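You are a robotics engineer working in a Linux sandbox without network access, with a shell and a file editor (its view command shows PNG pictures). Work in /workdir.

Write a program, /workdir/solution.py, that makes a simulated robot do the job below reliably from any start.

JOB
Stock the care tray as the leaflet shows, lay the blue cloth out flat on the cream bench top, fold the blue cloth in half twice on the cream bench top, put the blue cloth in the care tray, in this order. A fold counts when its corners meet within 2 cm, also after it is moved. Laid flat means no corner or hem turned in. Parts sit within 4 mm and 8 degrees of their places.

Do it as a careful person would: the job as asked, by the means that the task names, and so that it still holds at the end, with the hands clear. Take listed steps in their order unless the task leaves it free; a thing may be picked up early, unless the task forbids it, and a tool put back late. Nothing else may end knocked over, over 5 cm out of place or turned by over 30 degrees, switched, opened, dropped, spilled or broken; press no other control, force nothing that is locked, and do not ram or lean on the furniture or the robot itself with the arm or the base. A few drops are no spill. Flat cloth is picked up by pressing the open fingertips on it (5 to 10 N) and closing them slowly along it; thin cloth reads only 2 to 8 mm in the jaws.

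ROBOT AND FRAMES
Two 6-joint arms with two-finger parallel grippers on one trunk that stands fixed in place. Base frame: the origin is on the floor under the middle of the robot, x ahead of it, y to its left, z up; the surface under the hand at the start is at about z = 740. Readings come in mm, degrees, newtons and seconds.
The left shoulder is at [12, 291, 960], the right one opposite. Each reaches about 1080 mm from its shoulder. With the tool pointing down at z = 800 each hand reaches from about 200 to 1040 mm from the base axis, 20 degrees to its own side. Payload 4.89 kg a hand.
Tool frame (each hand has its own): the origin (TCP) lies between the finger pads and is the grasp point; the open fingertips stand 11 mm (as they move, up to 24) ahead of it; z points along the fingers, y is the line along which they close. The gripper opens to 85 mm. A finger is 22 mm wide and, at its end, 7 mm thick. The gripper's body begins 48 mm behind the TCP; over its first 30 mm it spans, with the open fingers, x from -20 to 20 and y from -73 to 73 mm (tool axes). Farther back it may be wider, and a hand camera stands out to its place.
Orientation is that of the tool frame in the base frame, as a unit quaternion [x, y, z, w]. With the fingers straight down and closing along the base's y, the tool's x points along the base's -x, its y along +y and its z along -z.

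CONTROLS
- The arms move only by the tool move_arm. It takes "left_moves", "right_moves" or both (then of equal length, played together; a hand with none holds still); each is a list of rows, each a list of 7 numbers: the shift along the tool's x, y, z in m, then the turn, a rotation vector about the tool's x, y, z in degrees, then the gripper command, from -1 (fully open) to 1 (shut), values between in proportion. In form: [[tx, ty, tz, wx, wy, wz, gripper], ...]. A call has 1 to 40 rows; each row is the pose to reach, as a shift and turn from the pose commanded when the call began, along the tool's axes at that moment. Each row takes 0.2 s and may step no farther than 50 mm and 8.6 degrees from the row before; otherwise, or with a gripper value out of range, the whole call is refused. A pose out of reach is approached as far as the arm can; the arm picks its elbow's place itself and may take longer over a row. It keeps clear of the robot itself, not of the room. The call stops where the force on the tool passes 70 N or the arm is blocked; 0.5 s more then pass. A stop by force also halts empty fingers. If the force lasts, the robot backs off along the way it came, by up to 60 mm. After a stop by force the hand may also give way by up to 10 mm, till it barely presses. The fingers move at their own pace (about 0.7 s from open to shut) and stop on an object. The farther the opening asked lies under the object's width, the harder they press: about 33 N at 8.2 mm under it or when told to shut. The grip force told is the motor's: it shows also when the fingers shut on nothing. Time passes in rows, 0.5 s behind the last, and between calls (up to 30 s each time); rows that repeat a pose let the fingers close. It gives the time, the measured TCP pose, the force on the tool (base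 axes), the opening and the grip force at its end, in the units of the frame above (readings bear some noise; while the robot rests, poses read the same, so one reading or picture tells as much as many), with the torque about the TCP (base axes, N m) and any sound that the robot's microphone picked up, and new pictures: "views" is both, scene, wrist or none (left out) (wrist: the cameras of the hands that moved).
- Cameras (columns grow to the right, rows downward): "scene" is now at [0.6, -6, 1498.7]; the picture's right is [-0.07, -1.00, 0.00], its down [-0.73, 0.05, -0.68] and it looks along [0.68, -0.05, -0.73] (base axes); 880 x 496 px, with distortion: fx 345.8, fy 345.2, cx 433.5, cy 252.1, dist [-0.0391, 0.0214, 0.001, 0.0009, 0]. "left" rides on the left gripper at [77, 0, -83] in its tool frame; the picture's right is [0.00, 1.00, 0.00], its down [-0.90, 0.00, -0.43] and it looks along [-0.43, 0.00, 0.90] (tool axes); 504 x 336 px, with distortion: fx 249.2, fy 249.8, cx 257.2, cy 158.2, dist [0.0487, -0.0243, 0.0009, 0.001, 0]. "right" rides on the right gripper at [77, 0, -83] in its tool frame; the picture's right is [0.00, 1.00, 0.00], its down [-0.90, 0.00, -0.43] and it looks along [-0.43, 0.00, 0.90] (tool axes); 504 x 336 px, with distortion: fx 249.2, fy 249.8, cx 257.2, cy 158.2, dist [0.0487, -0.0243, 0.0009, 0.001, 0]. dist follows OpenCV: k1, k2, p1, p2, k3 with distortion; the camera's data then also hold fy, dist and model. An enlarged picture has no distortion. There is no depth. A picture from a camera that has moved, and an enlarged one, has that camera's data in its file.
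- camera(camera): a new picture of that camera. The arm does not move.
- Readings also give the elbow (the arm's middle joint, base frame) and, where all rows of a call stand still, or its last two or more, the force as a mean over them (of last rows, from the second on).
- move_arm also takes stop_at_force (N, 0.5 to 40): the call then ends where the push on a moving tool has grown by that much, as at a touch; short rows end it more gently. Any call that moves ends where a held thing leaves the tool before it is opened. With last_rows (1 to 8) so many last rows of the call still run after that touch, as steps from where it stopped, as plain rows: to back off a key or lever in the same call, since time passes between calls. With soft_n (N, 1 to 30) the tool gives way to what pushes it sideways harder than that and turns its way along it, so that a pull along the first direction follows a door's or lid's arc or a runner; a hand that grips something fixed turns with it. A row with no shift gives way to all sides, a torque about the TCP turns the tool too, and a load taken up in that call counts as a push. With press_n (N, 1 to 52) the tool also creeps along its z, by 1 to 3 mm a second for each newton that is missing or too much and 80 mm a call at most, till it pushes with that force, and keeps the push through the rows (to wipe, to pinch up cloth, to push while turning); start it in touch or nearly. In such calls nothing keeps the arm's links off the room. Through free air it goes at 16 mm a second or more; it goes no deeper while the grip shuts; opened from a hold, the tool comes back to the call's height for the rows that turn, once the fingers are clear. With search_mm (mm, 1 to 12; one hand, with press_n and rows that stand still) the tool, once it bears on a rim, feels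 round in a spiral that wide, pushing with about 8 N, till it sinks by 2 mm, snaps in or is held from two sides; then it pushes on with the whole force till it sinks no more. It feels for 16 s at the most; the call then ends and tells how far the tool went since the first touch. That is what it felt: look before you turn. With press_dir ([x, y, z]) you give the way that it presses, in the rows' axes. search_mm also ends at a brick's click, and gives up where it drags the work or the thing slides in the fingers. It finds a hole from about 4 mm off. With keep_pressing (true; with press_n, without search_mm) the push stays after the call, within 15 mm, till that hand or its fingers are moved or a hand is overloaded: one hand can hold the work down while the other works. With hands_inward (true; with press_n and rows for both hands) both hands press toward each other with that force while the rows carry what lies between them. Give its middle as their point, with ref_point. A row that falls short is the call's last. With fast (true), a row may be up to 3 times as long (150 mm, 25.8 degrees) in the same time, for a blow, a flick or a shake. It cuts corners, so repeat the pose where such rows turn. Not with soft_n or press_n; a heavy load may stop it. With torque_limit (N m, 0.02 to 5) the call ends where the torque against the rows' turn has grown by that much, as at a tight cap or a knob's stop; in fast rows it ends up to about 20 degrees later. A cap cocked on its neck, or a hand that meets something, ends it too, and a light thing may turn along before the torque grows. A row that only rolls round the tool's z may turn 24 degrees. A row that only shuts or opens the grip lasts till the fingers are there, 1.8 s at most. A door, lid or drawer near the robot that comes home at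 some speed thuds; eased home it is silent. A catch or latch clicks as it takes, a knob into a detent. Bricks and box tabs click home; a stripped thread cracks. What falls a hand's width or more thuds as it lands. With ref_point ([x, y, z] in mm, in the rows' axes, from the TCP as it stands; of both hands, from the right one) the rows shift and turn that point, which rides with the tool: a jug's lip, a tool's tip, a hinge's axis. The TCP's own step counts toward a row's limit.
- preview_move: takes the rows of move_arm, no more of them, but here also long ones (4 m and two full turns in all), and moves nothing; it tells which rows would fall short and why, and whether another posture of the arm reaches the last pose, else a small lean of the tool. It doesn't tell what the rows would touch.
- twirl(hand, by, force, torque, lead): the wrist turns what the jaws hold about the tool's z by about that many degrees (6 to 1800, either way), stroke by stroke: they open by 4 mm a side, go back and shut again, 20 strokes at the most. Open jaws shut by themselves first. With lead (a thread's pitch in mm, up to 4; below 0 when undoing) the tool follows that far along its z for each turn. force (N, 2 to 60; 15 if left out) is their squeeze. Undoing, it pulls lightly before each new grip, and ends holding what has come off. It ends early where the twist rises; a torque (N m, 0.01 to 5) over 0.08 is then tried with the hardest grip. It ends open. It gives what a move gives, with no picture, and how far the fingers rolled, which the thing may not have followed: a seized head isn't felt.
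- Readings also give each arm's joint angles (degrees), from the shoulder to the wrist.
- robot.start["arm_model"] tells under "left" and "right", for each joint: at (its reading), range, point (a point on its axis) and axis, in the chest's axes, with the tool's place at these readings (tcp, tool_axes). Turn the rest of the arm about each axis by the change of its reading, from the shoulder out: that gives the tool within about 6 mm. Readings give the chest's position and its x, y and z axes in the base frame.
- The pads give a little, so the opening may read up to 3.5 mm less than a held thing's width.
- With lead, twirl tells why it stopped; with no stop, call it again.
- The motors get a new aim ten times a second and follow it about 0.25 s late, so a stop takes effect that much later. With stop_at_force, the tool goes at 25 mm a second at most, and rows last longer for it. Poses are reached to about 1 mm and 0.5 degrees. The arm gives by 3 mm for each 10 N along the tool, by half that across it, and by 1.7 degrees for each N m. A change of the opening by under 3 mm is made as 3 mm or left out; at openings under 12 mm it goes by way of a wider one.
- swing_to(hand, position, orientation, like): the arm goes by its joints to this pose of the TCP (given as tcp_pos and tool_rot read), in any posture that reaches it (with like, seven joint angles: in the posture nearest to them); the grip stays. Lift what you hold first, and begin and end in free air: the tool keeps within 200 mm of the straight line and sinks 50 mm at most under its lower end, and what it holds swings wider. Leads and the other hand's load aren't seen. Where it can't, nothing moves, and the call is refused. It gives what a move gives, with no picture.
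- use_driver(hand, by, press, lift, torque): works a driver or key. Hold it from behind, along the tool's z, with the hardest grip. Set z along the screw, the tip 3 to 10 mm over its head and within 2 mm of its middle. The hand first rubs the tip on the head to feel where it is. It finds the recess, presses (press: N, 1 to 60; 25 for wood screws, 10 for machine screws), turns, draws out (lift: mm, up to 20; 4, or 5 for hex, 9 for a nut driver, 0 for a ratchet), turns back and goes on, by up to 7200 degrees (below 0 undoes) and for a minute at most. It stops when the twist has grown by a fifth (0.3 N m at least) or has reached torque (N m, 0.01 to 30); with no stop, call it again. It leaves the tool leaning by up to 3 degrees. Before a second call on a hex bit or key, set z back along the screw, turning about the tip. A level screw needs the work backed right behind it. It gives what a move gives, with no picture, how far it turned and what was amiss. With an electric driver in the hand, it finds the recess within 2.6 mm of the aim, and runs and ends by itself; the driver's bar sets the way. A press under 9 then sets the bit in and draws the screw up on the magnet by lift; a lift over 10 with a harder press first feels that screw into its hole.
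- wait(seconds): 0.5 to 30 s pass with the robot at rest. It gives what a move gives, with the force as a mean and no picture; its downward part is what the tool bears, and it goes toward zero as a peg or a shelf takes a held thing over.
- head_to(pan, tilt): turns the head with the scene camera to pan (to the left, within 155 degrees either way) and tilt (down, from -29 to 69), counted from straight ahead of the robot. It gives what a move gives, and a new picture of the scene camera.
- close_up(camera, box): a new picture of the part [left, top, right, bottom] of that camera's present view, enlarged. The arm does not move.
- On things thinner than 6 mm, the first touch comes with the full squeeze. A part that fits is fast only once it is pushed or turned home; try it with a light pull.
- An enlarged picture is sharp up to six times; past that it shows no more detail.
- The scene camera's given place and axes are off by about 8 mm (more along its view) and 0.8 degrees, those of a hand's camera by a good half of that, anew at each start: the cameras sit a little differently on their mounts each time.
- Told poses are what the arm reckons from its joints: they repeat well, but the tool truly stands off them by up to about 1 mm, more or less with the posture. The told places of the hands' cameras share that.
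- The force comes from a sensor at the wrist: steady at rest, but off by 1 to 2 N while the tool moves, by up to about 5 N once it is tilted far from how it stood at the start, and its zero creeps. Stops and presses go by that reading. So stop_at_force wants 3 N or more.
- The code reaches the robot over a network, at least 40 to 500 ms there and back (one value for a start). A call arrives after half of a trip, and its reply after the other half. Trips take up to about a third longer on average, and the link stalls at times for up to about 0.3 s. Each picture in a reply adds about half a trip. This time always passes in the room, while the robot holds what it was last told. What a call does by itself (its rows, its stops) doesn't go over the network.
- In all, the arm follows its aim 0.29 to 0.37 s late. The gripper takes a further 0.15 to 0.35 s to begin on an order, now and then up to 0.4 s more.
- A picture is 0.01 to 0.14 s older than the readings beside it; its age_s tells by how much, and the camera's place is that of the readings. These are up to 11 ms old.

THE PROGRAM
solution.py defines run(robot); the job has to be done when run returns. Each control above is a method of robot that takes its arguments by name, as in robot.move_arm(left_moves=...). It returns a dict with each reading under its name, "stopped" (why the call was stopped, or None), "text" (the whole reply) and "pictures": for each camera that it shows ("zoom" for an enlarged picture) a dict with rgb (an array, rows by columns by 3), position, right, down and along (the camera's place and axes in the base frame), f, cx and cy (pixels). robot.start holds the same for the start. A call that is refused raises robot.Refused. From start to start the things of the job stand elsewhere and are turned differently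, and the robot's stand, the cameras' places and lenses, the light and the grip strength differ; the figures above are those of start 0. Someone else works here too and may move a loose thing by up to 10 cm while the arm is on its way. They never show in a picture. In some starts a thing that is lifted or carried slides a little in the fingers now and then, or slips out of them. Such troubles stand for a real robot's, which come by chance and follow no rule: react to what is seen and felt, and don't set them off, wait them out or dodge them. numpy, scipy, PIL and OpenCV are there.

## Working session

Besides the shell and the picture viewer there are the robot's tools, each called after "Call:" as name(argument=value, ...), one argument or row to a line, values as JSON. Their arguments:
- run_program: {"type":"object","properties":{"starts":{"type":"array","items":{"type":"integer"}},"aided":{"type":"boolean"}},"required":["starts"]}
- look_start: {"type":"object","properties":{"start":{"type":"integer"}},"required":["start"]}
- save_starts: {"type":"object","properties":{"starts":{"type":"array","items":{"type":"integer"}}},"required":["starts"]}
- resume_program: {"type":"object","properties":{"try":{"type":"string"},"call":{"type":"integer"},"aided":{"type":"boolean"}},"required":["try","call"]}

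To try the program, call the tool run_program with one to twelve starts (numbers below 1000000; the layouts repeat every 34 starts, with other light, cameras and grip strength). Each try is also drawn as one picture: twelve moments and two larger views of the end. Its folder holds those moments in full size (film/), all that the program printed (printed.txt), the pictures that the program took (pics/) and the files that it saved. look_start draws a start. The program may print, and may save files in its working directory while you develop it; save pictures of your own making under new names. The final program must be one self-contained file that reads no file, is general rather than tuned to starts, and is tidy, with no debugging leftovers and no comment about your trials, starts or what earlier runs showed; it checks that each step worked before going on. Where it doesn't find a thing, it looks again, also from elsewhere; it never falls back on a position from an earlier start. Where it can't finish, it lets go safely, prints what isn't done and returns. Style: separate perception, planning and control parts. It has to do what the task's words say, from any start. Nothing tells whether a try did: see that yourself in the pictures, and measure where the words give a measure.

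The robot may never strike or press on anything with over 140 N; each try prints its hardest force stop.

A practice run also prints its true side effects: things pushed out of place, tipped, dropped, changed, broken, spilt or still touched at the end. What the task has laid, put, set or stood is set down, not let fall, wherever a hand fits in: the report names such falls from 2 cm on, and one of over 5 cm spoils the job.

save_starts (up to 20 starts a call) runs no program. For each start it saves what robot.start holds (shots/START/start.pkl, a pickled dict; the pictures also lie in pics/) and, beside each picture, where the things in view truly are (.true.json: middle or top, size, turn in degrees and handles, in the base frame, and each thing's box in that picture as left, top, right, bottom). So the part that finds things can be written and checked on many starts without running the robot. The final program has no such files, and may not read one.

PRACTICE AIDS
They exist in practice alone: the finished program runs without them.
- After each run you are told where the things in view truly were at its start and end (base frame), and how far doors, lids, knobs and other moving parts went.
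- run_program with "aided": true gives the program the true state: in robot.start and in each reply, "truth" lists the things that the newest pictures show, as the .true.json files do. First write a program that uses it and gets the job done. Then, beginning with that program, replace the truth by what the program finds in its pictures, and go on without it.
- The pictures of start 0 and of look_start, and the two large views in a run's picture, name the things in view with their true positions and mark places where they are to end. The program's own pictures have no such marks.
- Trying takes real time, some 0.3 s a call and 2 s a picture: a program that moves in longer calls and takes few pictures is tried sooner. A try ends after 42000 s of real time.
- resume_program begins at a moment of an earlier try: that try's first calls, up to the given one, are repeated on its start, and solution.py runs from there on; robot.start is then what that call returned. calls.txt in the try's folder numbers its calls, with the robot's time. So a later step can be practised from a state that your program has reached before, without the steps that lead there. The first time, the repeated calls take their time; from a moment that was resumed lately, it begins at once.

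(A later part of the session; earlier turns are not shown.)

```bash
cd /workdir && cat src/f_cloth.py src/r_run.py && cat exp/d_head.py
```

```text
def blueness(view, reference, points):
    """About 1 where the view shows the cloth's colour at the points, about 0 elsewhere, NaN out of sight."""
    shade = shades(view.colours(points), reference)
    return np.minimum((shade[..., 2] - shade[..., 1]) / 0.76, shade[..., 2] / 0.3)


def largest_part(mask):
    labels, count = ndimage.label(mask)
    return labels == 1 + np.argmax(np.bincount(labels.ravel())[1:]) if count else mask


def spot_cloth(view, reference, bench):
    """Points of the bench top that the cloth covers in a view from afar."""
    corners = [bench.point(u, v) for u in (-20, BENCH_DEPTH) for v in (-BENCH_WIDTH / 2, BENCH_WIDTH / 2)]
    plan = Plan(np.min(corners, 0), np.max(corners, 0), BENCH_Z + 10, 5.0)
    blue = (np.nan_to_num(blueness(view, reference, plan.points)) > 0.55) & (bench.inset(plan.points) > 0)
    points = plan.points[largest_part(ndimage.binary_opening(blue))]
    return points if len(points) > 150 else None


# A corner that lacks this much of its tip is turned in.
SMALLEST_EAR = 8.0
# A place to pinch, with the bearing from there into the cloth.
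Pinch = namedtuple("Pinch", "point inward")
# A point of the outline: its index there, its angle, and how much it is like a corner that lies flat (0 to 1).
Tip = namedtuple("Tip", "point inward index angle squareness")


class Outline:
    """The cloth as seen from above: points 1 mm apart, running anticlockwise, with the closest view of it."""

    def __init__(self, plan, blue, view):
        mask = ndimage.binary_fill_holes(largest_part(ndimage.binary_opening(np.nan_to_num(blue) > 0.5)))
        self.area, self.view = float(mask.sum()) * plan.step ** 2, view
        self.whole = self.area > 4000 and not (ndimage.binary_dilation(mask, iterations=5) & np.isnan(blue)).any()
        if self.area > 500:
            self.centre = plan.points[mask].mean(0)
            border = max(cv2.findContours(mask.astype(np.uint8), cv2.RETR_EXTERNAL, cv2.CHAIN_APPROX_NONE)[0], key=len)
            points = plan.place(ndimage.gaussian_filter1d(border[:, 0, ::-1].astype(float), 1.0, axis=0, mode="wrap"))
            if np.cross(points - self.centre, np.roll(points, -1, 0) - self.centre)[:, 2].sum() < 0:
                points = points[::-1]
            runs = np.cumsum(np.linalg.norm(points - np.roll(points, 1, 0), axis=1))
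            self.points = np.column_stack([np.interp(np.arange(runs[-1]), runs, each, period=runs[-1]) for each in points.T])
            self.tips = self._tips()

    def run(self, first, count):
        return self.points[(first + np.arange(min(count, 0), max(count, 0))) % len(self.points)]

    def _tips(self):
        ahead, behind = (np.roll(self.points, shift, 0) - self.points for shift in (-25, 25))
        angles = np.degrees(np.arctan2(np.cross(ahead, behind)[:, 2], (ahead * behind).sum(1))) % 360
        tips = []
        for index in np.flatnonzero((angles == ndimage.minimum_filter1d(angles, 41, mode="wrap")) & (angles < 148)):
            point = self.points[index]
            legs = [self.run(index + 8 * way, 70 * way) for way in (1, -1)]
            lines = [fit_line(leg) for leg in legs]
            ways = [way * np.sign(way @ (middle - point)) for middle, way in lines]
            angle = (bearing(ways[1]) - bearing(ways[0])) % 360
            bent = max(abs(np.cross(np.vstack([leg, point]) - middle, way)[:, 2]).max()
                       for leg, (middle, way) in zip(legs, lines))
            squareness = math.exp(-0.5 * ((angle - 90) / 12) ** 2 - 0.5 * (bent / 5) ** 2)
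            tips.append(Tip(point, bearing(ahead[index]) + angles[index] / 2, int(index), float(angles[index]), squareness))
        return tips

    def edge(self, index):
        """Any point of the outline, as a tip."""
        points = self.run(index - 15, 31)
        return Tip(points[15], bearing(points[-1] - points[0]) + 90, index % len(self.points), 180.0, 0.0)

    def bulge(self, first, last):
        """How far the outline strays from the straight line, on its way from one tip to another."""
        points = self.run(first.index, (last.index - first.index) % len(self.points))
        return float(abs(np.cross(points - first.point, unit(last.point - first.point))[:, 2]).max())

    def quadrangle(self):
        """The corners of the four lines that fit the outline, anticlockwise, and the outline's distances from them."""
        box = cv2.boxPoints(cv2.minAreaRect(self.points[:, :2].astype(np.float32)))
        corners = sorted((at(corner, self.centre[2]) for corner in box), key=lambda corner: bearing(corner - self.centre))
        for _ in range(3):
            sides = np.array([side_distance(self.points, corners[i], corners[(i + 1) % 4]) for i in range(4)])
            lines = []
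            for i in range(4):
                own = self.points[sides.argmin(0) == i]
                lines.append(fit_line(own, 3.0) if len(own) > 10 else (corners[i], unit(corners[(i + 1) % 4] - corners[i])))
            corners = [meeting(lines[i - 1], lines[i]) for i in range(4)]
        return np.array(corners), np.min([side_distance(self.points, corners[i - 1], corners[i]) for i in range(4)], 0)

    def nearest(self, point):
        return self.points[np.argmin(np.linalg.norm(self.points - point, axis=1))]

    def corners(self):
        """Its four corners, anticlockwise, on the bench top; of a corner that is turned in, the middle of the crease."""
        corners = []
        for corner in self.quadrangle()[0]:
            outermost, nearest = self.points[np.argmax(self.points @ unit(corner - self.centre))], self.nearest(corner)
            corners.append(at(nearest if apart(nearest, corner) > 7 and (corner - outermost) @ (corner - self.centre) > 0
                              else outermost, BENCH_Z))
        return np.array(corners)

    def whole_corner(self, corner):
        """Where the hems beside a corner meet."""
        index = int(np.argmin(np.linalg.norm(self.points - corner, axis=1)))
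        for skipped in (24, 45):
            hems = [fit_line(self.run(index + skipped * way, 40 * way)) for way in (1, -1)]
            if abs(hems[0][1] @ hems[1][1]) < 0.45:
                break
        return at(meeting(*hems), BENCH_Z)

    def bluntness(self, corner):
        """How much is missing of the tip at a corner."""
        tip = self.whole_corner(corner)
        return apart(self.nearest(tip), tip) * np.sign((tip - corner) @ at(corner - self.centre))

    def is_open(self):
        """Whether it shows four corners, so that smoothing can do the rest."""
        corners = self.corners()
        return (self.area > 0.82 * CLOTH_SIDE ** 2 and min(side_lengths(corners)) > 0.8 * CLOTH_SIDE
                and max(map(self.bluntness, corners)) < 50)

    def is_flat(self, leeway=0.0):
        """Whether it is the whole square, with no corner or hem turned in."""
        corners = self.corners()
        return (self.area > (CLOTH_SIDE - 1.5 - leeway) ** 2 and min(side_lengths(corners)) > CLOTH_SIDE - 5 - 2 * leeway
                and abs(apart(*corners[::2]) - apart(*corners[1::2])) < 14 + 6 * leeway
                and max(map(self.bluntness, corners)) < SMALLEST_EAR)

    def top_shortfall(self):
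        """How far the top layer, which ends where the shading changes sharply, stays from the corners."""
        plan = Plan.around(self.centre, 175, self.centre[2], 0.5)
        border = plan.cell(self.points)[:, ::-1].round().astype(np.int32)
        inside = cv2.fillPoly(np.zeros(plan.points.shape[:2], np.uint8), [border], 1) > 0
        shading = np.nan_to_num(tones(self.view.colours(plan.points)[..., 1:].mean(-1)))
        even = ndimage.gaussian_gradient_magnitude(shading, 2.4) < 0.03 * plan.step
        top = plan.points[largest_part(ndimage.binary_opening(inside & even, iterations=2))]
        return max(np.linalg.norm(top - corner, axis=1).min(initial=1e3) for corner in self.quadrangle()[0])

    def is_oblong(self, width, length, leeway):
        """Whether it has the shape of the cloth folded to this size with its corners together."""
        sides = np.array(side_lengths(self.quadrangle()[0]))
        excess = min((np.roll(sides, first) - (width, length) * 2 for first in (0, 1)), key=norm)
        return (-16 < excess.min() and excess.max() < leeway and 0.93 < self.area / (width * length) < 1.14
                and self.top_shortfall() < 18.5)

    def agrees(self, views, references):
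        """Whether the views show the cloth just inside this outline and none just outside it."""
        points = self.points[::5]
        outward = np.cross(np.roll(points, -2, 0) - np.roll(points, 2, 0), UP)
        outward *= 9 / np.linalg.norm(outward, axis=1, keepdims=True)
        wrong, seen = 0, 0
        for view, reference in zip(views, references):
            shown = view.shows(points - outward) & view.shows(points + outward)
            bare = likeness(shades(view.colours(points - outward), reference), "bench") > 0.1
            wrong += (shown & (bare | (blueness(view, reference, points + outward) > 0.7))).sum()
            seen += shown.sum()
        note("agrees", wrong, seen)
        return wrong <= 0.3 * seen


def corners_from(outline, side):
    """The outline's corners, beginning with those of the side that faces a bearing."""
    corners = outline.corners()
    facings = [bearing(last - first) - 90 for first, last in zip(corners, np.roll(corners, -1, 0))]
    return np.roll(corners, -np.argmin(abs(wrap(np.array(facings) - side))), 0)


def side_lengths(corners):
    return [apart(first, last) for first, last in zip(corners, np.roll(corners, -1, 0))]


def fit_line(points, tolerance=None):
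    """A point of the best line and its direction; with a tolerance, points farther off count less."""
    weights = np.ones(len(points))
    for _ in range(4 if tolerance else 1):
        middle = weights @ points / weights.sum()
        way = np.linalg.svd((points - middle) * np.sqrt(weights)[:, None], full_matrices=False)[2][0]
        weights = 1 / (1 + (np.cross(points - middle, way)[:, 2] / (tolerance or 1)) ** 2) ** 2
    return middle, way


def meeting(first, second):
    return first[0] + first[1] * cross(second[0] - first[0], second[1])[2] / (cross(first[1], second[1])[2] or 1e-6)


def side_distance(points, first, last):
    share = np.clip((points - first) @ (last - first) / max(norm(last - first) ** 2, 1e-6), 0, 1)
    return np.linalg.norm(points - first - share[:, None] * (last - first), axis=1)


def see_cloth(views, references, near, bench, z=BENCH_Z + 2):
    """The cloth's outline from views that may each show a part of it; the first view that shows a place counts."""
    plan = Plan.around(near, 380, z, 1.0)
    blue = np.full(plan.points.shape[:2], np.nan)
    for view, reference in zip(views, references):
        seen = blueness(view, reference, plan.points)
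        seen[~(view.shows(plan.points))] = np.nan
        blue = np.where(np.isnan(blue), seen, blue)
    blue[bench.inset(plan.points) < -40] = 0
    return Outline(plan, blue, views[0])


def corner_drift(view, reference, corner, outward):
    """How far a corner of the cloth, which points toward a bearing, has moved. Nothing if it is not in plain sight."""
    plan = Plan.around(corner, 28, BENCH_Z + 2, 0.5)
    blue = np.nan_to_num(blueness(view, reference, plan.points)) > 0.5
    points = plan.points[largest_part(ndimage.binary_opening(blue, iterations=3))]
    if len(points) > 200:
        tip = points[np.argmax(points @ heading(outward))]
        if apart(tip, corner) < 22 and view.shows(ring(tip, 5, 8)[0]).all():
            return at(tip - corner)
    return np.zeros(3)


def let_go_of_all(stocking, folding):
    """Sets down whatever the hands hold and takes them out of the way."""
    control = stocking.control
    for hand in HANDS:
        if control.loads[hand]:
            stocking.put_down(hand)
        elif folding.holding([hand]):
            folding.lower(hand)
            folding.release([hand])
    control.rest()


def run(robot):
    world = World()
    control = Control(robot, world)
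    survey = Survey(control)
    stocking, folding = Stocking(control, survey), Folding(control, survey)
    try:
        survey.first_look()
        stocking.run()
        save_cal(robot, control, survey); note("STOCKED")
        folding.run()
        note("DONE")
        print("Done: the tray is stocked, and the cloth lies folded in it.")
    except Exception as trouble:
        note(traceback.format_exc())
        undone = [f"put the {kind.name} in its hole" for kind in world.empty_holes()] + list(Folding.STEPS[folding.steps_done:])
        print(f"Stopped: {trouble}. Not done: {'; '.join(undone)}.")
    try:
        let_go_of_all(stocking, folding)
    except robot.Refused as refusal:
        print(f"The hands could not be taken clear: {refusal}")
VARIANTS = dict(
 A=((136, 134), (114, 112), (76, 84), (41, 50), (16, 12), (0, 9)),
 D=((140,134),(138,120),(95,114),(60,86),(30,50),(8,14),(0,9)),
 C=((215,140),(150,90),(100,70),(60,52),(25,30),(12,12),(0,9)),
 B=((215,140),(150,118),(100,92),(60,62),(25,30),(12,12),(0,9)))
def run(robot):
  try:
    T = robot.head_to(pan=-10, tilt=48)["truth"]
    c = [t for t in T if t["name"] == "care tray" and "centre" in t][0]
    (mounts, refs, pl), st, stocked = min(PRE, key=lambda e: apart(e[0][2][1][0], c["centre"]) * 0.1 + abs(wrap(e[0][2][1][1] - c["yaw"])))
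    world = World(); control = Control(Proxy(robot, {**robot.start, **st}), world); control.mounts = mounts; _N[0] = 1
    control.asked = dict.fromkeys(HANDS, 0.0)
    P = {h: control.pose(h) for h in HANDS}
    F = Placed(at((P["left"].p + P["right"].p) / 2, 746), wrap(c["yaw"] + 90) if abs(wrap(c["yaw"] + 90)) < 45 else c["yaw"] - 90)
    def go(way, pace): 
        r = control.move({h: [Pose(P[h].p + u * F.axes[0] + (z - 9) * UP, P[h].R) for u, z in way] for h in HANDS}, pace)
        if r: note(r)
    rows = []
    def side():
        v = control.look("right"); return cv2.resize((v.rgb[:, 100:404, ::-1] * 1.5).clip(0, 255).astype(np.uint8), (217, 240))
    def front():
        m = F.point(0, -20, 10); v = control.look_closely("scene", m, 100); q = v.project(m); k = v.focal[0] / norm(m - v.eye)
        return cv2.warpAffine((v.rgb[:, :, ::-1] * 1.7).clip(0, 255).astype(np.uint8), np.array([[2.4 / k, 0, 200 - q[0] * 2.4 / k], [0, 2.4 / k, 140 - q[1] * 2.4 / k]]), (400, 240))
    def down(way): go([(60, 110), (90, 175), (way[0][0], 175)], 22); go(way[:-2], 14); go(way[-2:], 10)
    def snap(tag):
        m = F.point(-15, -50, 10); v = control.look_closely("scene", m, 75); q = v.project(m); k = v.focal[0] / norm(m - v.eye)
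        im = cv2.warpAffine((v.rgb[:, :, ::-1] * 1.7).clip(0, 255).astype(np.uint8), np.array([[3 / k, 0, 170 - q[0] * 3 / k], [0, 3 / k, 130 - q[1] * 3 / k]]), (340, 240))
        cv2.putText(im, tag, (3, 24), 0, 0.7, (0, 0, 255), 2); rows.append(im); C = own()
        print(tag, F.local(C).round().astype(int).tolist(), np.linalg.norm(C[:, None] - C[None], axis=2).max().round())
        R = rows + [im * 0] * (-len(rows) % 4); cv2.imwrite("exp.png", np.vstack([np.hstack(R[i:i + 4]) for i in range(0, len(R), 4)]))
    def opn(u, z, w, pace=2.1): control.move({h: [Pose(P[h].p + u * F.axes[0] + (z - 9) * UP, P[h].R)] for h in HANDS}, pace, dict.fromkeys(HANDS, w))
```

```bash
cd /workdir && cat src/b_things.py && cat exp/t_plan.py && cat exp/d2.py | tail -5
```

```text
# ======================================================================================
# The things of the job
# ======================================================================================

# bands: (from height, to height, radius at the lower end, at the upper end, colour);
# hole: its place in the tray; hold: height of the grasp;
# label: lower and upper end of its white field, and the angle that it spans.
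Kind = namedtuple("Kind", "name radius height bands hole hold label")

LEAFLET_ORDER = (
    Kind("worktop oil bottle", 20.0, 106.0,
         ((0, 77, 20, 20, "brown"), (77, 91, 20, 10, "brown"), (91, 106, 10.5, 10.5, "black")),
         (105.0, 78.0), 65.0, (30, 50, 153)),
    Kind("wood soap bottle", 16.0, 98.0,
         ((0, 72, 16, 16, "green"), (72, 83, 16, 10, "green"), (83, 98, 10.5, 10.5, "white")),
         (105.0, 26.0), 58.0, (30, 51, 153)),
    Kind("beeswax jar", 24.0, 52.0,
         ((0, 39, 23.5, 23.5, "gold"), (39, 52, 24, 24, "gold")), (105.0, -31.0), 51.0, (7, 23, 149)),
    Kind("touch-up stick", 10.5, 70.0,
         ((0, 50, 10.5, 10.5, "red"), (50, 70, 10.5, 10.5, "red")), (79.0, -87.0), 60.0, None),
    Kind("touch-up pen", 7.0, 72.0,
         ((0, 52, 7, 7, "white"), (52, 72, 7, 7, "black")), (131.0, -87.0), 62.0, None),
)

BENCH_Z = 740.0
BENCH_WIDTH, BENCH_DEPTH = 1300.0, 800.0


class Placed:
    """Something that stands on the bench: u runs along its yaw, v to the left of that."""

    def __init__(self, centre, yaw):
        self.centre, self.yaw = np.array(centre, float), float(yaw)
        self.axes = np.array([heading(yaw), heading(yaw + 90), UP])

    def point(self, u, v, height=0.0):
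        return self.centre + np.array([u, v, height], float) @ self.axes

    def local(self, points):
        return (np.asarray(points, float) - self.centre) @ self.axes.T

    def box_distance(self, points, low, high):
        """Distance from a box given in own axes; negative inside."""
        local = self.local(points)
        out = np.maximum(np.array(low) - local, local - np.array(high))
        return np.linalg.norm(np.maximum(out, 0), axis=-1) + np.minimum(out.max(-1), 0)


def moved_with(poses, before, after):
    """The poses, as they lie to a thing that has been moved."""
    turn = after.axes.T @ before.axes
    return [Pose(after.point(*before.local(pose.p)), turn @ pose.R) for pose in poses]


class Bench(Placed):
    """Placed by the middle of its front edge."""

    def inset(self, points):
        """How far the points lie inside the top's edges."""
        local = self.local(points)
        return np.minimum(np.minimum(local[..., 0], BENCH_DEPTH - local[..., 0]),
                          BENCH_WIDTH / 2 - abs(local[..., 1]))

    def distance(self, points):
        return self.box_distance(points, (0, -BENCH_WIDTH, -BENCH_Z), (BENCH_DEPTH, BENCH_WIDTH, 0))


class Leaflet(Placed):
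    """Placed by the middle of its foot; it leans back toward its yaw."""
    WIDTH, LEAN = 420.0, 27.0
    # Its pictures: across, up the sheet, half width, half height, and how brown they are.
    PICTURES = ((153, 190, 36, 16, 1.0), (51, 190, 36, 16, 0.5), (-51, 190, 36, 16, 0.5), (-153, 195, 48, 35, 0.55),
                (153, 70, 48, 33, 0.5), (51, 72, 46, 30, 0.5), (-51, 70, 36, 16, 1.0), (-153, 64, 45, 33, 1.1))

    @classmethod
    def pattern(cls):
        """Points of the sheet and round it in own axes, and how brown each is."""
        across, up = np.mgrid[-250:251:12.5, -20:290:12.5].reshape(2, -1)
        brown = sum(shade * ((abs(across - v) <= width) & (abs(up - h) <= height))
                    for v, h, width, height, shade in cls.PICTURES)
        lean = math.radians(cls.LEAN)
        return np.column_stack([up * math.sin(lean), across, up * math.cos(lean)]), brown

    def distance(self, points):
        lean, local = math.radians(self.LEAN), self.local(points)
        before = local[..., 2] * math.sin(lean) - local[..., 0] * math.cos(lean)
        return np.maximum(before, self.box_distance(points, (0, -self.WIDTH / 2, -50), (200, self.WIDTH / 2, 275)))


class Tray(Placed):
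    """u runs from the open compartment to the block with the holes."""
    HALF = (155.0, 112.0)
    WALL, RIM, BLOCK_TOP, FLOOR = 8.0, 40.0, 30.0, 6.0
    BLOCK_FROM, PLAY = 55.0, 1.0

    def hole(self, kind, height=BLOCK_TOP):
        return self.point(*kind.hole, height)

    def compartment(self):
        return self.point((self.BLOCK_FROM - self.HALF[0] + self.WALL) / 2, 0, self.FLOOR)

    def footprint_distance(self, points):
        return self.box_distance(points, (-self.HALF[0], -self.HALF[1], -1e3), (*self.HALF, 1e3))

    def holds(self, points):
        """Whether all the points lie over the compartment."""
        return self.footprint_distance(points).max() < 2 - self.WALL and self.local(points)[:, 0].max() < self.BLOCK_FROM + 2

    def support(self, points):
        """Height over the bench of what lies under the points."""
        block = self.local(points)[..., 0] > self.BLOCK_FROM
        return np.where(self.footprint_distance(points) < 0, np.where(block, self.BLOCK_TOP, self.FLOOR), 0.0)

    def hides(self, points, eye):
        sights = (eye - points) / np.linalg.norm(eye - points, axis=1)[:, None]
        return self.distance(points + np.arange(0, 50, 6)[:, None, None] * sights).min(0) < 2

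    def distance(self, points):
        (u, v), wall = self.HALF, self.WALL
        boxes = (((self.BLOCK_FROM, -v, -50), (u, v, self.BLOCK_TOP)), ((-u, -v, -50), (wall - u, v, self.RIM)),
                 ((-u, -v, -50), (self.BLOCK_FROM, wall - v, self.RIM)),
                 ((-u, v - wall, -50), (self.BLOCK_FROM, v, self.RIM)))
        return np.min([self.box_distance(points, *box) for box in boxes], 0)

    @classmethod
    def outline(cls, empty):
        """Points on the top edges in own axes, their outward directions, and which are rims of holes."""
        points, outward, rims = [], [], []
        for kind in empty:
            rim = ring(np.array([*kind.hole, cls.BLOCK_TOP]), kind.radius + cls.PLAY, 32)
            points += list(rim[0])
            outward += list(rim[1])
            rims += [True] * 32
        (u, v), edges = cls.HALF, []
        for side in (-1, 1):
            for inset in (0, cls.WALL):
                edges.append(((25 - u, side * (v - inset), cls.RIM), (40, side * (v - inset), cls.RIM), (0, side, 0)))
            edges.append(((65, side * v, cls.BLOCK_TOP), (u - 10, side * v, cls.BLOCK_TOP), (0, side, 0)))
        edges += [((inset - u, 25 - v, cls.RIM), (inset - u, v - 25, cls.RIM), (-1, 0, 0)) for inset in (0, cls.WALL)]
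        edges.append(((u, 10 - v, cls.BLOCK_TOP), (u, v - 10, cls.BLOCK_TOP), (1, 0, 0)))
        for first, last, direction in edges:
            points += list(np.linspace(first, last, 16))
            outward += [direction] * 16
            rims += [False] * 16
        return np.array(points), np.array(outward, float), np.array(rims)


CLOTH_SIDE = 290.0
exec(open('/workdir/exp/lib.py').read()); note=lambda *a: None
from multiprocessing import Pool
WS=pickle.load(open('exp/worlds.pkl','rb')); st=pickle.load(open('shots/0/start.pkl','rb')); arms={h:Arm(h,st) for h in HANDS}
SEED=int(sys.argv[1])
def world(s):
    w=World(); W=WS[s]; w.bench,w.tray,w.leaflet,site=Bench(*W[0]),Tray(*W[1]),Leaflet(*W[2]),Placed(*W[3]); w.stocked=list(LEAFLET_ORDER)
    if SEED:
        rng=np.random.default_rng(SEED*100+s)
        while True:
            t=Tray(w.tray.centre+heading(rng.uniform(0,360))*rng.uniform(50,100),w.tray.yaw+rng.uniform(-10,10))
            C=np.array([t.point(u,v,20) for u in(-155,155) for v in(-112,112)])
            if w.bench.inset(C).min()>5 and w.leaflet.distance(C).min()>5: break
        w.tray=t; site=plan_site(arms,w)
    return w,site
def one(s):
    w,site=world(s); b=w.bench; txt='%2d'%s
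    if not site: return txt+' NOSITE'
    C=np.array([site.point(u*145,v*145) for u,v in((-1,1),(-1,-1),(1,-1),(1,1))]); way=1 if site.centre[1]>w.tray.centre[1] else -1
    for wd,ln,pl in((290,290,plan_fold),(145,290,plan_fold),(145,145,plan_stowing)):
        t=time.time(); L=plan_lanes(arms,w,C.mean(0),wd,ln,pl); t1=time.time()-t
        if not L: return txt+' | NOLANE'
        t=time.time(); sh=plan_shift(arms,w,C,L[0]); t2=time.time()-t
        C=lane_corners(b,L[0],wd,ln); p=pl(arms,w,C)
        d=' '.join('%.0f/%.0f'%(math.degrees(math.asin(q[0].R[:,2]@b.axes[1])),math.degrees(math.acos(abs(q[0].R[2,1])))) for q in p.going.values())
        txt+=' | n%d m%.0f sh%s c%.0f %s t%.0f+%.0f'%(len(L),things_margin(w,np.linspace(C,np.roll(C,1,0),8)).min(),'%.0f'%sh[0] if sh else 'NONE',p.cost,d,t1,t2)
        C[:2]+=b.axes[0]*145; C=np.roll(C,-way,0)
    return txt
if __name__=='__main__':
    print('\n'.join(Pool(2).map(one,[int(a) for a in sys.argv[2:]] or range(34),1)))
        print(tag, F.local(C).round().astype(int).tolist(), np.linalg.norm(C[:, None] - C[None], axis=2).max().round())
        R = rows + [im * 0] * (-len(rows) % 4); cv2.imwrite("exp.png", np.vstack([np.hstack(R[i:i + 4]) for i in range(0, len(R), 4)]))
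    def opn(u, z, w, pace=2.1): control.move({h: [Pose(P[h].p + u * F.axes[0] + (z - 9) * UP, P[h].R)] for h in HANDS}, pace, dict.fromkeys(HANDS, w))
    down(((215,140),(150,90),(100,70),(65,50),(30,28),(0,20))); snap("down"); opn(-14, 20, 28); snap("open"); go([(-22, 22),(-22, 70)], 8); snap("end")
  except Exception: print(traceback.format_exc())
```

```bash
cd /workdir && cat src/p_stock.py
```

```text
# ======================================================================================
# The steps of the job
# ======================================================================================

class Survey:
    """Finds the things and keeps the world up to date."""

    def __init__(self, control):
        self.control, self.world, self.references = control, control.world, {}
        self.rough_bench, self.edge_points = None, []

    def reference(self, view):
        if view.camera not in self.references:
            self.references[view.camera] = bench_colour(view)
        return bench_colour_in(view, self.references[view.camera])

    def first_look(self):
        control, world = self.control, self.world
        control.rest()
        world.bench = find_bench(control.turn_head((720, 0, BENCH_Z)))
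        view = control.turn_head(world.bench.point(250, -100))
        world.leaflet = find_leaflet(view, world.bench, self.reference(view))
        self.find_tray()
        self.calibrate()
        view = control.look("scene")
        world.bench = find_bench(view)
        world.leaflet = find_leaflet(view, world.bench, self.reference(view))

    def find_tray(self):
        """From the head, and from other angles of the head if it is not seen at once."""
        control, world = self.control, self.world
        for aside in (None, -300, 300):
            view = control.look("scene") if aside is None else control.turn_head(world.bench.point(250, aside))
            rough = spot_tray(view, world.bench, self.reference(view))
            if rough is None:
                continue
            close = control.enlarge(view, rough.centre, 200)
            if not world.empty_holes():
                yaw = rough.yaw if abs(wrap(rough.yaw - world.tray.yaw)) < 90 else rough.yaw + 180
                world.tray = Tray(rough.centre, yaw)
                return
            score, tray = max((match_holes(close, Tray(rough.centre, rough.yaw + turn), world.empty_holes(), 25, 7)
                               for turn in (0, 180)), key=lambda match: match[0])
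            if score > 0.3:
                world.tray = fit_tray([close], [tray], world.empty_holes(), control.mounts)[0]
                return
        raise Trouble("the care tray was not found")

    def calibrate(self):
        """Finds how the cameras sit on their mounts from several views of the tray."""
        control, world = self.control, self.world
        tray, views, guesses = world.tray, [], []
        corners = [tray.point(u, v, 35) for u in (-155, 155) for v in (-112, 112)]
        for hand in HANDS:
            arm = control.arms[hand]
            target = tray.point(45, 0, 35)
            facing = bearing(target - arm.base)
            for turn, distance, sight in ((-85, 290, (-18, 0)), (-40, 400, (-15, 20)), (0, 250, (-18, 0)),
                                          (0, 430, (-30, 0)), (40, 400, (-15, -20)), (85, 290, (-18, 0))):
                pose = arm.viewpoint(target, distance, facing + turn, sight)
                if pose is None or pose.p[2] < BENCH_Z + 150 or control.travel(hand, pose, FULL_OPENING):
                    continue
                whole = control.look(hand)
                view = control.enlarge(whole, corners, 12)
                score, guess = match_holes(view, tray, LEAFLET_ORDER, 40, 4)
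                if score > 0.3:
                    views.append(view)
                    guesses.append(guess)
                if distance > 420 or hand not in self.references:
                    self.references[hand] = bench_colour(whole)
            control.rest([hand])
        cameras = [hand for hand in HANDS if sum(view.camera == hand for view in views) >= 2]
        if not cameras:
            raise Trouble("the hand cameras did not see the care tray")
        world.tray, control.mounts, _ = fit_tray(views, guesses, LEAFLET_ORDER, control.mounts, cameras)
        close = control.look_closely("scene", corners, 20)
        guess = match_holes(close, tray, LEAFLET_ORDER, 25, 4)[1]
        control.mounts = fit_tray([close], [guess], LEAFLET_ORDER, control.mounts, ["scene"], world.tray)[1]

    def spot_items(self, view, kinds, plan):
        """Notes those of the kinds that the view shows upright on the bench."""
        for kind in kinds:
            middles = self.world.resting_places(plan, kind) + UP * kind.height / 2
            score, item = spot_item([view], [self.reference(view)], kind, middles, [UP])
            if score > 0.5:
                self.world.items[kind] = item

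    def find_items(self):
        """Looks over the bench round the tray from the head."""
        control, world = self.control, self.world
        whole = control.look("scene")
        cloth = spot_cloth(whole, self.reference(whole), world.bench)
        world.heap = None if cloth is None else cloth[::15] + UP * 5
        middle = world.bench.local(world.tray.centre)[1]
        corners = [world.bench.point(u, middle + v, z) for u in (0, 560) for v in (-560, 260) for z in (0, 110)]
        view = control.enlarge(whole, corners)
        self.spot_items(view, world.empty_holes(), Plan(np.min(corners, 0), np.max(corners, 0), BENCH_Z, 3.5))

    def overlook(self, target, distance=380, sights=(-25, -5)):
        """Brings a hand's camera over the target. Returns that hand, or None."""
        control = self.control
        for hand in sorted(HANDS, key=lambda hand: apart(control.arms[hand].base, target)):
            arm = control.arms[hand]
            for sight in sights:
                pose = arm.viewpoint(target, distance, bearing(target - arm.base), (sight, 0))
                if pose:
                    control.rest([OTHER[hand]])
                    if not control.travel(hand, pose, FULL_OPENING):
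                        return hand
        return None

    def search(self, kind, last_seen):
        """Looks for an item, in any posture: first where it was last, then all over the bench."""
        world, tried, best = self.world, [], (0.55, None)
        across = world.bench.local(world.tray.centre)[1]
        targets = [world.bench.point(u, across + v) for v in (-270, 0, -500, 230) for u in (350, 140)]
        for target in ([] if last_seen is None else [at(last_seen, BENCH_Z)]) + targets:
            for middle in self.likely_places(kind, target):
                if best[0] < 0.68 and all(apart(middle, other) > 25 for other in tried):
                    tried.append(middle)
                    best = max(best, self.examine(kind, middle), key=lambda each: each[0])
            if best[0] >= 0.68:
                break
        if best[1]:
            world.items[kind] = best[1]
        return best[1]

    def likely_places(self, kind, target):
        """Up to three places round the target where a hand's camera sees something like the item."""
        hand = self.world.bench.inset(target) > -100 and self.overlook(target, sights=(-14, -28, -5))
        if not hand:
            return []
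        view, middles = self.control.look(hand), []
        places = self.world.resting_places(Plan.around(target, 210, BENCH_Z, 3.5), kind, True)
        for _ in range(3):
            score, guess = max((spot_item([view], [self.reference(view)], kind, *posture)
                                for posture in itertools.islice(postures(kind, places), 2)), key=lambda each: each[0])
            note("search", kind.name, score, guess and (guess.foot, guess.axis))
            if score < 0.2:
                break
            middles.append(middle_of(guess))
            places = places[np.hypot(*(places - middles[-1]).T[:2]) > 60]
        return middles

    def examine(self, kind, middle):
        """Looks at a place from three sides to tell how an item rests there. Returns the share of it seen, and the item."""
        control, world, hand = self.control, self.world, self.overlook(middle, 330, (-16, -28, -5))
        if not hand:
            return 0.0, None
        arm, views, found = control.arms[hand], [control.look_closely(hand, middle, 85)], [(0.0, 0.0, None)]
        for aside in (24, -24):
            pose = arm.viewpoint(middle, 330, bearing(middle - arm.base), (-16, aside))
            if pose and not control.travel(hand, pose, FULL_OPENING):
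                views.append(control.look_closely(hand, middle, 85))
        references = [self.reference(view) for view in views]
        places = world.resting_places(Plan.around(middle, 45, BENCH_Z, 3.5), kind, True, -1e3)
        sunk = next(postures(kind, world.seats_for(kind)))
        others = [other for other in world.standing() if other.kind is not kind]
        for posture, likelihood in zip([sunk, *postures(kind, places)], (1.0, 1.0, 1.0, 0.85)):
            score, rough = spot_item(views, references, kind, *posture)
            if score > 0.2:
                middles = Plan.around(middle_of(rough), 10, middle_of(rough)[2], 2.0).points.reshape(-1, 3)
                item, share = locate_item(views, references, world.tray, rough, middles)
                t = truth(kind.name); note("examine", len(views), score, share, item and (middle_of(item), bearing(item.axis), rise_of(item.axis)), t and item and (middle_of(item) - t["centre"], t["tilt"]))
                if item and all(item_distance(other, middle_of(item)) > 0 for other in others):
                    found.append((likelihood * (share + 0.3 * score), share, right_way_round(views, item)))
        return max(found, key=lambda each: each[0])[1:]

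    def measure(self, hand, known, search, whole=None):
        """Measures an item within search of its known place. Returns the view, the item or None, and the share seen."""
        control, kind, middle = self.control, known.kind, middle_of(known)
        view = control.enlarge(whole or control.look(hand), [known.foot, known.foot + known.axis * kind.height],
                               search + kind.radius)
        middles = Plan.around(middle, search, middle[2], 1.5).points.reshape(-1, 3)
        item, share = locate_item([view], [self.reference(view)], self.world.tray, known, middles)
        t = truth(kind.name)
        note("measure", kind.name, share, item and (item.foot, item.axis), t and item and middle_of(item) - t["centre"])
        if item and upright(item):
            item = Item(kind, at(item.foot, known.foot[2]), UP)
        return view, item if share > (0.52 if upright(known) else 0.4) else None, share

    def check_tray(self, hand):
        """Measures the tray again from a hand near it, also if it has been moved. False if it is not seen."""
        control, world = self.control, self.world
        whole, empty = control.look(hand), world.empty_holes()
        for guess in (world.tray, None):
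            guess = guess or match_holes(whole, world.tray, empty, 120, 20)[1]
            view = control.enlarge(whole, [guess.point(u, v, 30) for u in (40, 155) for v in (-112, 112)], 10)
            tray, _, share = fit_tray([view], [guess], empty, control.mounts)
            t = truth("care tray")
            note("tray", share, tray.point(105, 0) - world.tray.point(105, 0), tray.yaw, t and (tray.centre - t["centre"], t["yaw"]))
            if share > 0.15:
                world.tray = tray
                return True
        return False

    def watch_edge(self, view, near):
        """Adds what the view shows of the bench's front edge to what is known of it."""
        self.rough_bench = self.rough_bench or self.world.bench
        self.edge_points.append(sight_edge(view, self.rough_bench, self.reference(view), near))
        self.world.bench = refine_bench(self.rough_bench, np.vstack(self.edge_points))
        note("edge", len(self.edge_points[-1]), self.world.bench.point(0, self.world.bench.local(near)[1]), self.world.bench.yaw)

    def watch_tray(self, view):
        """Finds the stocked tray anew if the view shows that it has been moved. True if it had to."""
        control, world = self.control, self.world
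        if tray_unmoved(view, self.reference(view), world.tray):
            return False
        control.rest()
        self.find_tray()
        hand = self.overlook(world.tray.centre, 420, (-8, -25))
        if hand:
            above = control.look(hand)
            world.tray = match_border(above, self.reference(above), world.tray)
        t = truth("care tray"); note("TRAY ANEW", world.tray.centre, world.tray.yaw, t and (t["centre"], t["yaw"]))
        return True

    def glance_at_tray(self):
        """Follows the stocked tray from the head alone, while the hands are busy."""
        control, world = self.control, self.world
        known, view = world.tray, control.turn_head(world.tray.centre)
        if not tray_unmoved(view, self.reference(view), known):
            self.find_tray()
            view = control.look_closely("scene", world.tray.centre, 220)
            found = match_border(view, self.reference(view), world.tray)
            world.tray = found if apart(found.centre, known.centre) + 2 * abs(wrap(found.yaw - known.yaw)) > 18 else known
            t = truth("care tray"); note("TRAY GLANCE", found.centre, found.yaw, known.centre, known.yaw, t and (t["centre"], t["yaw"]))


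class Handling:
    """Takes, carries and puts down the items."""

    def __init__(self, control, survey):
        self.control, self.survey, self.world = control, survey, control.world
        self.skin, self.last_seen, self.misses = None, {}, 0

    def take(self, hand, item, pose_for, opening):
        """Grips an item, measured once more from over it; pose_for gives the hand's pose for the item."""
        control, kind = self.control, item.kind
        pose = pose_for(item)
        rise = max(kind.height * max(item.axis[2], 0) + item.foot[2] - pose.p[2], 0) + 45
        if control.travel(hand, Pose(pose.p + UP * rise, pose.R), opening):
            return False
        del self.world.items[kind]
        self.last_seen[kind] = item.foot
        _, seen, _ = self.survey.measure(hand, item, 20)
        if not seen or apart(seen.foot, item.foot) > 12:
            return False
        pose = pose_for(seen)
        control.move({hand: [Pose(pose.p + UP * (rise - 15), pose.R)]})
        if not control.move({hand: [pose]}, 15, stop_at_force=8):
            control.move({hand: [pose]})
            if self.close_on(hand, seen):
                self.skin = item_skin(self.look_at_load(hand), control.carried(hand))
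                return True
        self.let_go(hand, kind, opening)
        return False

    def close_on(self, hand, item):
        control = self.control
        control.grip([hand], grip_width(item, control.pose(hand).R[:, 1]) - 9)
        note("grip", control.opening(hand), control.state[hand + "_grip_force"])
        pose = control.pose(hand)
        middle, axis = pose.R.T @ (middle_of(item) - pose.p) * (1, 0, 1), pose.R.T @ item.axis
        control.loads[hand] = Item(item.kind, middle - axis * item.kind.height / 2, axis)
        return self.gripping(hand)

    def gripping(self, hand):
        control = self.control
        return (abs(control.opening(hand) - grip_width(control.loads[hand], (0, 1, 0)) + 1) < 3.5
                and control.state[hand + "_grip_force"] > 8)

    def look_at_load(self, hand):
        item = self.control.carried(hand)
        ends = [item.foot - item.axis * 35, item.foot + item.axis * item.kind.height]
        return self.control.look_closely(hand, ends, item.kind.radius + 8)

    def check_load(self, hand):
        """Looks how far the held item has slid in the fingers. None if it is gone."""
        control, load = self.control, self.control.loads[hand]
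        self.last_seen[load.kind] = control.carried(hand).foot
        if not self.gripping(hand):
            note("LOST", control.opening(hand))
            return None
        slide = item_slide(self.look_at_load(hand), control.carried(hand), self.skin) if upright(control.carried(hand)) else 0.0
        t, known = truth(load.kind.name), control.carried(hand)
        if abs(slide) > 2: note(" held", slide, "true", t and (control.pose(hand).R.T @ (t["centre"] - middle_of(known)), t["tilt"], t["yaw"]))
        if abs(slide) > 2:
            control.loads[hand] = Item(load.kind, load.foot - slide * load.axis, load.axis)
        return slide

    def carry(self, hand, goal):
        """Lifts the held item and takes it to the pose that goal gives. False if it is no longer held well."""
        control = self.control
        stopped = control.lift([hand], max(20.0, BENCH_Z + Tray.RIM + 14 - control.carried(hand).foot[2]), 15)
        slide = self.check_load(hand)
        if stopped or slide is None or slide > 12:
            return False
        stopped = control.travel(hand, goal(), pace=28)
        slide = self.check_load(hand)
        if stopped and slide is not None:
            stopped = control.travel(hand, goal(), pace=28)
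        return slide is not None and not stopped

    def holding_over(self, hand, foot, axes):
        """The hand's pose that has the held item's foot at that place."""
        return Pose(foot - axes @ self.control.loads[hand].foot, axes)

    def put_down(self, hand):
        """Lowers what the hand holds till it rests, and lets go."""
        control = self.control
        item, now = control.carried(hand), control.pose(hand)
        self.last_seen[item.kind] = item.foot
        if self.gripping(hand):
            control.move({hand: [Pose(at(now.p, BENCH_Z + 10), now.R)]}, 6, stop_at_force=4)
        self.let_go(hand, item.kind, grip_width(item, now.R[:, 1]) + 16)

    def let_go(self, hand, kind, opening=None):
        self.control.grip([hand], opening or open_for(kind))
        self.control.loads[hand] = None
        self.control.lift([hand], kind.height - kind.hold + 50)

    def take_upright(self, item, grasp):
        return self.take(grasp.hand, item, lambda seen: grasp_pose(seen.kind, seen.foot, grasp.yaw, grasp.pitch),
                         open_for(item.kind))

    def relay(self, item):
        """Moves an item that no hand can take to its hole from where it stands."""
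        plan = plan_relay(self.control.arms, self.world, item)
        note("relay", plan)
        if plan:
            grasp, place = plan
            self.control.rest([OTHER[grasp.hand]])
            if self.take_upright(item, grasp):
                axes = tool_axes(grasp.seat_yaw, grasp.pitch)
                self.carry(grasp.hand, lambda: self.holding_over(grasp.hand, place + UP * 30, axes))
                self.put_down(grasp.hand)
        self.world.items.pop(item.kind, None)

    def right(self, item):
        """Stands a fallen item up, or at least moves it to where it can be stood up."""
        plan = plan_righting(self.control.arms, self.world, item, 0.5 + 2.5 * self.misses)
        note("righting", plan and (plan[0], plan[1].p, plan[1].R[:, 2], plan[2], plan[3].p, plan[3].R[:, 2]))
        self.misses = self.misses + 1 if plan else 0
        if plan is None:
            return self.nudge(item)
        hand, take, opening, put = plan
        self.control.rest([OTHER[hand]])
        if self.take(hand, item, lambda seen: moved_with([take], lie_of(item), lie_of(seen))[0], opening):
            self.misses = 0
            self.carry(hand, lambda: Pose(put.p + UP * 40, put.R))
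            self.put_down(hand)

    def nudge(self, item):
        """Drags a fallen item away from what keeps the fingers from it."""
        control, plan = self.control, plan_nudge(self.control.arms, self.world, item)
        note("nudge", plan and (plan[0], plan[1], plan[2][0].p, plan[2][1].p - plan[2][0].p))
        if plan:
            hand, opening, (first, last) = plan
            control.rest([OTHER[hand]])
            if not control.travel(hand, Pose(first.p + UP * 45, first.R), opening):
                control.move({hand: [Pose(first.p + UP * 2, first.R)]}, 10, stop_at_force=8)
                now = control.pose(hand)
                note("nudge at", now.p - first.p, control.force(hand))
                shares = np.linspace(-0.4, 1, 15).clip(0)
                control.play({hand: [Pose(now.p + share * (last.p - first.p), now.R) for share in shares]}, press_n=5)
                note("nudge end", control.pose(hand).p - last.p, control.force(hand))
                control.lift([hand], 60, 15)
        self.last_seen[item.kind] = middle_of(self.world.items.pop(item.kind))


class Stocking(Handling):
    """Puts the items into their holes in the leaflet's order."""

    def run(self):
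        self.survey.find_items()
        for kind in self.world.empty_holes():
            if kind not in self.world.items:
                self.survey.search(kind, None)
        for kind in self.world.empty_holes():
            if not any(self.attempt(kind) for _ in range(14)):
                raise Trouble(f"the {kind.name} is not in its hole")

    def attempt(self, kind):
        control, world = self.control, self.world
        item = world.items.get(kind) or self.survey.search(kind, self.last_seen.get(kind))
        if not item:
            raise Trouble(f"the {kind.name} was not found")
        if not upright(item):
            self.right(item)
            return False
        seat = world.tray.hole(kind, Tray.FLOOR)
        if norm(item.foot - seat) < 6:
            world.stocked.append(kind)
            return True
        plans = plan_grasps(control.arms, world, item, seat)
        if not plans:
            self.relay(item)
            return False
        hand = plans[0].hand
        control.rest([OTHER[hand]])
        label = self.inspect(hand, kind)
        if kind not in world.items:
            return False
        turn = None if label is None else wrap(world.tray.yaw - 90 - label)
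        plans = plan_grasps({hand: control.arms[hand]}, world, world.items[kind], seat, turn)
        if not (plans and self.take_upright(world.items[kind], plans[0]) and self.seat(kind, plans[0])):
            return False
        world.stocked.append(kind)
        if turn is not None:
            self.turn_label(kind, wrap(turn - (plans[0].seat_yaw - plans[0].yaw)))
        if not self.is_seated(hand, kind):
            world.stocked.remove(kind)
            self.last_seen[kind] = seat
        return kind in world.stocked

    def inspect(self, hand, kind):
        """Looks at an item and its neighbours from near by. Returns the bearing of its label, if it has one."""
        control, world = self.control, self.world
        arm, sightings, label = control.arms[hand], [], None
        self.last_seen[kind] = foot = world.items[kind].foot
        for turn, sight in ((0, (-28, 0)), (0, (-5, 36)), (0, (-5, -36)), (70, (-5, 36)), (-70, (-5, -36))):
            pose = arm.viewpoint(foot + UP * 35, 290, bearing(foot - arm.base) + turn, sight)
            if pose is None or control.travel(hand, pose, FULL_OPENING):
                continue
            whole = control.look(hand)
            self.survey.spot_items(whole, world.empty_holes(), Plan.around(foot, 160, BENCH_Z, 2.5))
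            view, item, share = self.survey.measure(hand, world.items[kind], 20, whole)
            if item:
                sightings = [each for each in sightings if apart(each[1].foot, item.foot) < 15] + [(share, item, view)]
                item = world.items[kind] = max(sightings, key=lambda each: each[0])[1]
                foot = item.foot
                if kind.label:
                    label = label_bearing(kind, sum(label_votes(view, self.survey.reference(view), item)
                                                    for _, _, view in sightings))
            if (item and (label is not None or not kind.label)) or (not sightings and sight[1]):
                break
        if not sightings:
            del world.items[kind]
        note("label", label, truth(kind.name) and (truth(kind.name)["yaw"] - 90) % 360)
        return label

    def seat(self, kind, grasp):
        control, world, hand = self.control, self.world, grasp.hand
        axes = tool_axes(grasp.seat_yaw, grasp.pitch)

        def over(height):
            return self.holding_over(hand, world.tray.hole(kind, height), axes)

        if self.carry(hand, lambda: over(Tray.RIM + 14)):
            for attempt in range(3):
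                self.survey.check_tray(hand)
                if apart(control.pose(hand).p, over(0).p) > 10 and control.travel(hand, over(Tray.RIM + 14), pace=28):
                    break
                for _ in range(2):
                    control.move({hand: [over(Tray.BLOCK_TOP + 4)]}, 15)
                control.move({hand: [over(Tray.FLOOR - 8)]}, 4, stop_at_force=5)
                note("down", control.pose(hand).p - over(Tray.FLOOR).p, control.force(hand))
                if attempt and control.pose(hand).p[2] > over(Tray.FLOOR + 8).p[2]:
                    control.play({hand: [control.pose(hand)] * 3}, press_n=8, search_mm=5,
                                 press_dir=(axes.T @ -UP).tolist())
                    note("spiral", control.pose(hand).p - over(Tray.FLOOR).p, control.force(hand))
                if control.pose(hand).p[2] < over(Tray.FLOOR + 8).p[2]:
                    self.let_go(hand, kind)
                    return True
                control.lift([hand], 20)
                if self.check_load(hand) is None:
                    break
            if self.gripping(hand):
                place = world.roomy_places(control.pose(hand).p, kind)[0]
                control.travel(hand, self.holding_over(hand, place + UP * 30, axes), pace=28)
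        self.put_down(hand)
        return False

    def is_seated(self, hand, kind):
        seated = Item(kind, self.world.tray.hole(kind, Tray.FLOOR), UP)
        view = self.control.look_closely(hand, [seated.foot, seated.foot + UP * kind.height], kind.radius + 15)
        item, share = fit_item([view], self.world.tray, seated, (1, 1, 3), 0.7)
        good = share > 0.55 and norm(item.foot - seated.foot) < 5.5
        if not good or share < 0.75: note("seated", share, item.foot - seated.foot, item.axis)
        return good

    def turn_label(self, kind, turn):
        """Turns a seated item in its hole, stroke by stroke, till its label faces as the tray's does."""
        control, world = self.control, self.world
        seat = world.tray.hole(kind, Tray.FLOOR)
        for _ in range(4):
            stroke = abs(turn) > 4 and plan_stroke(control.arms, world, kind, turn)
            if not stroke:
                return
            hand, pitch, first, last = stroke
            note("stroke", stroke)
            control.rest([OTHER[hand]])
            if control.travel(hand, grasp_pose(kind, seat, first, pitch, kind.height - kind.hold + 35), open_for(kind)):
                return
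            if not control.move({hand: [grasp_pose(kind, seat, first, pitch)]}, 15, stop_at_force=8):
                control.grip([hand], 2 * kind.radius - 5)
                count = math.ceil(abs(last - first) / 7.5)
                poses = [grasp_pose(kind, seat, yaw, pitch, 2) for yaw in np.linspace(first, last, count + 1)]
                control.play({hand: poses + [grasp_pose(kind, seat, last, pitch)]})
                turn -= last - first
            self.let_go(hand, kind)
```

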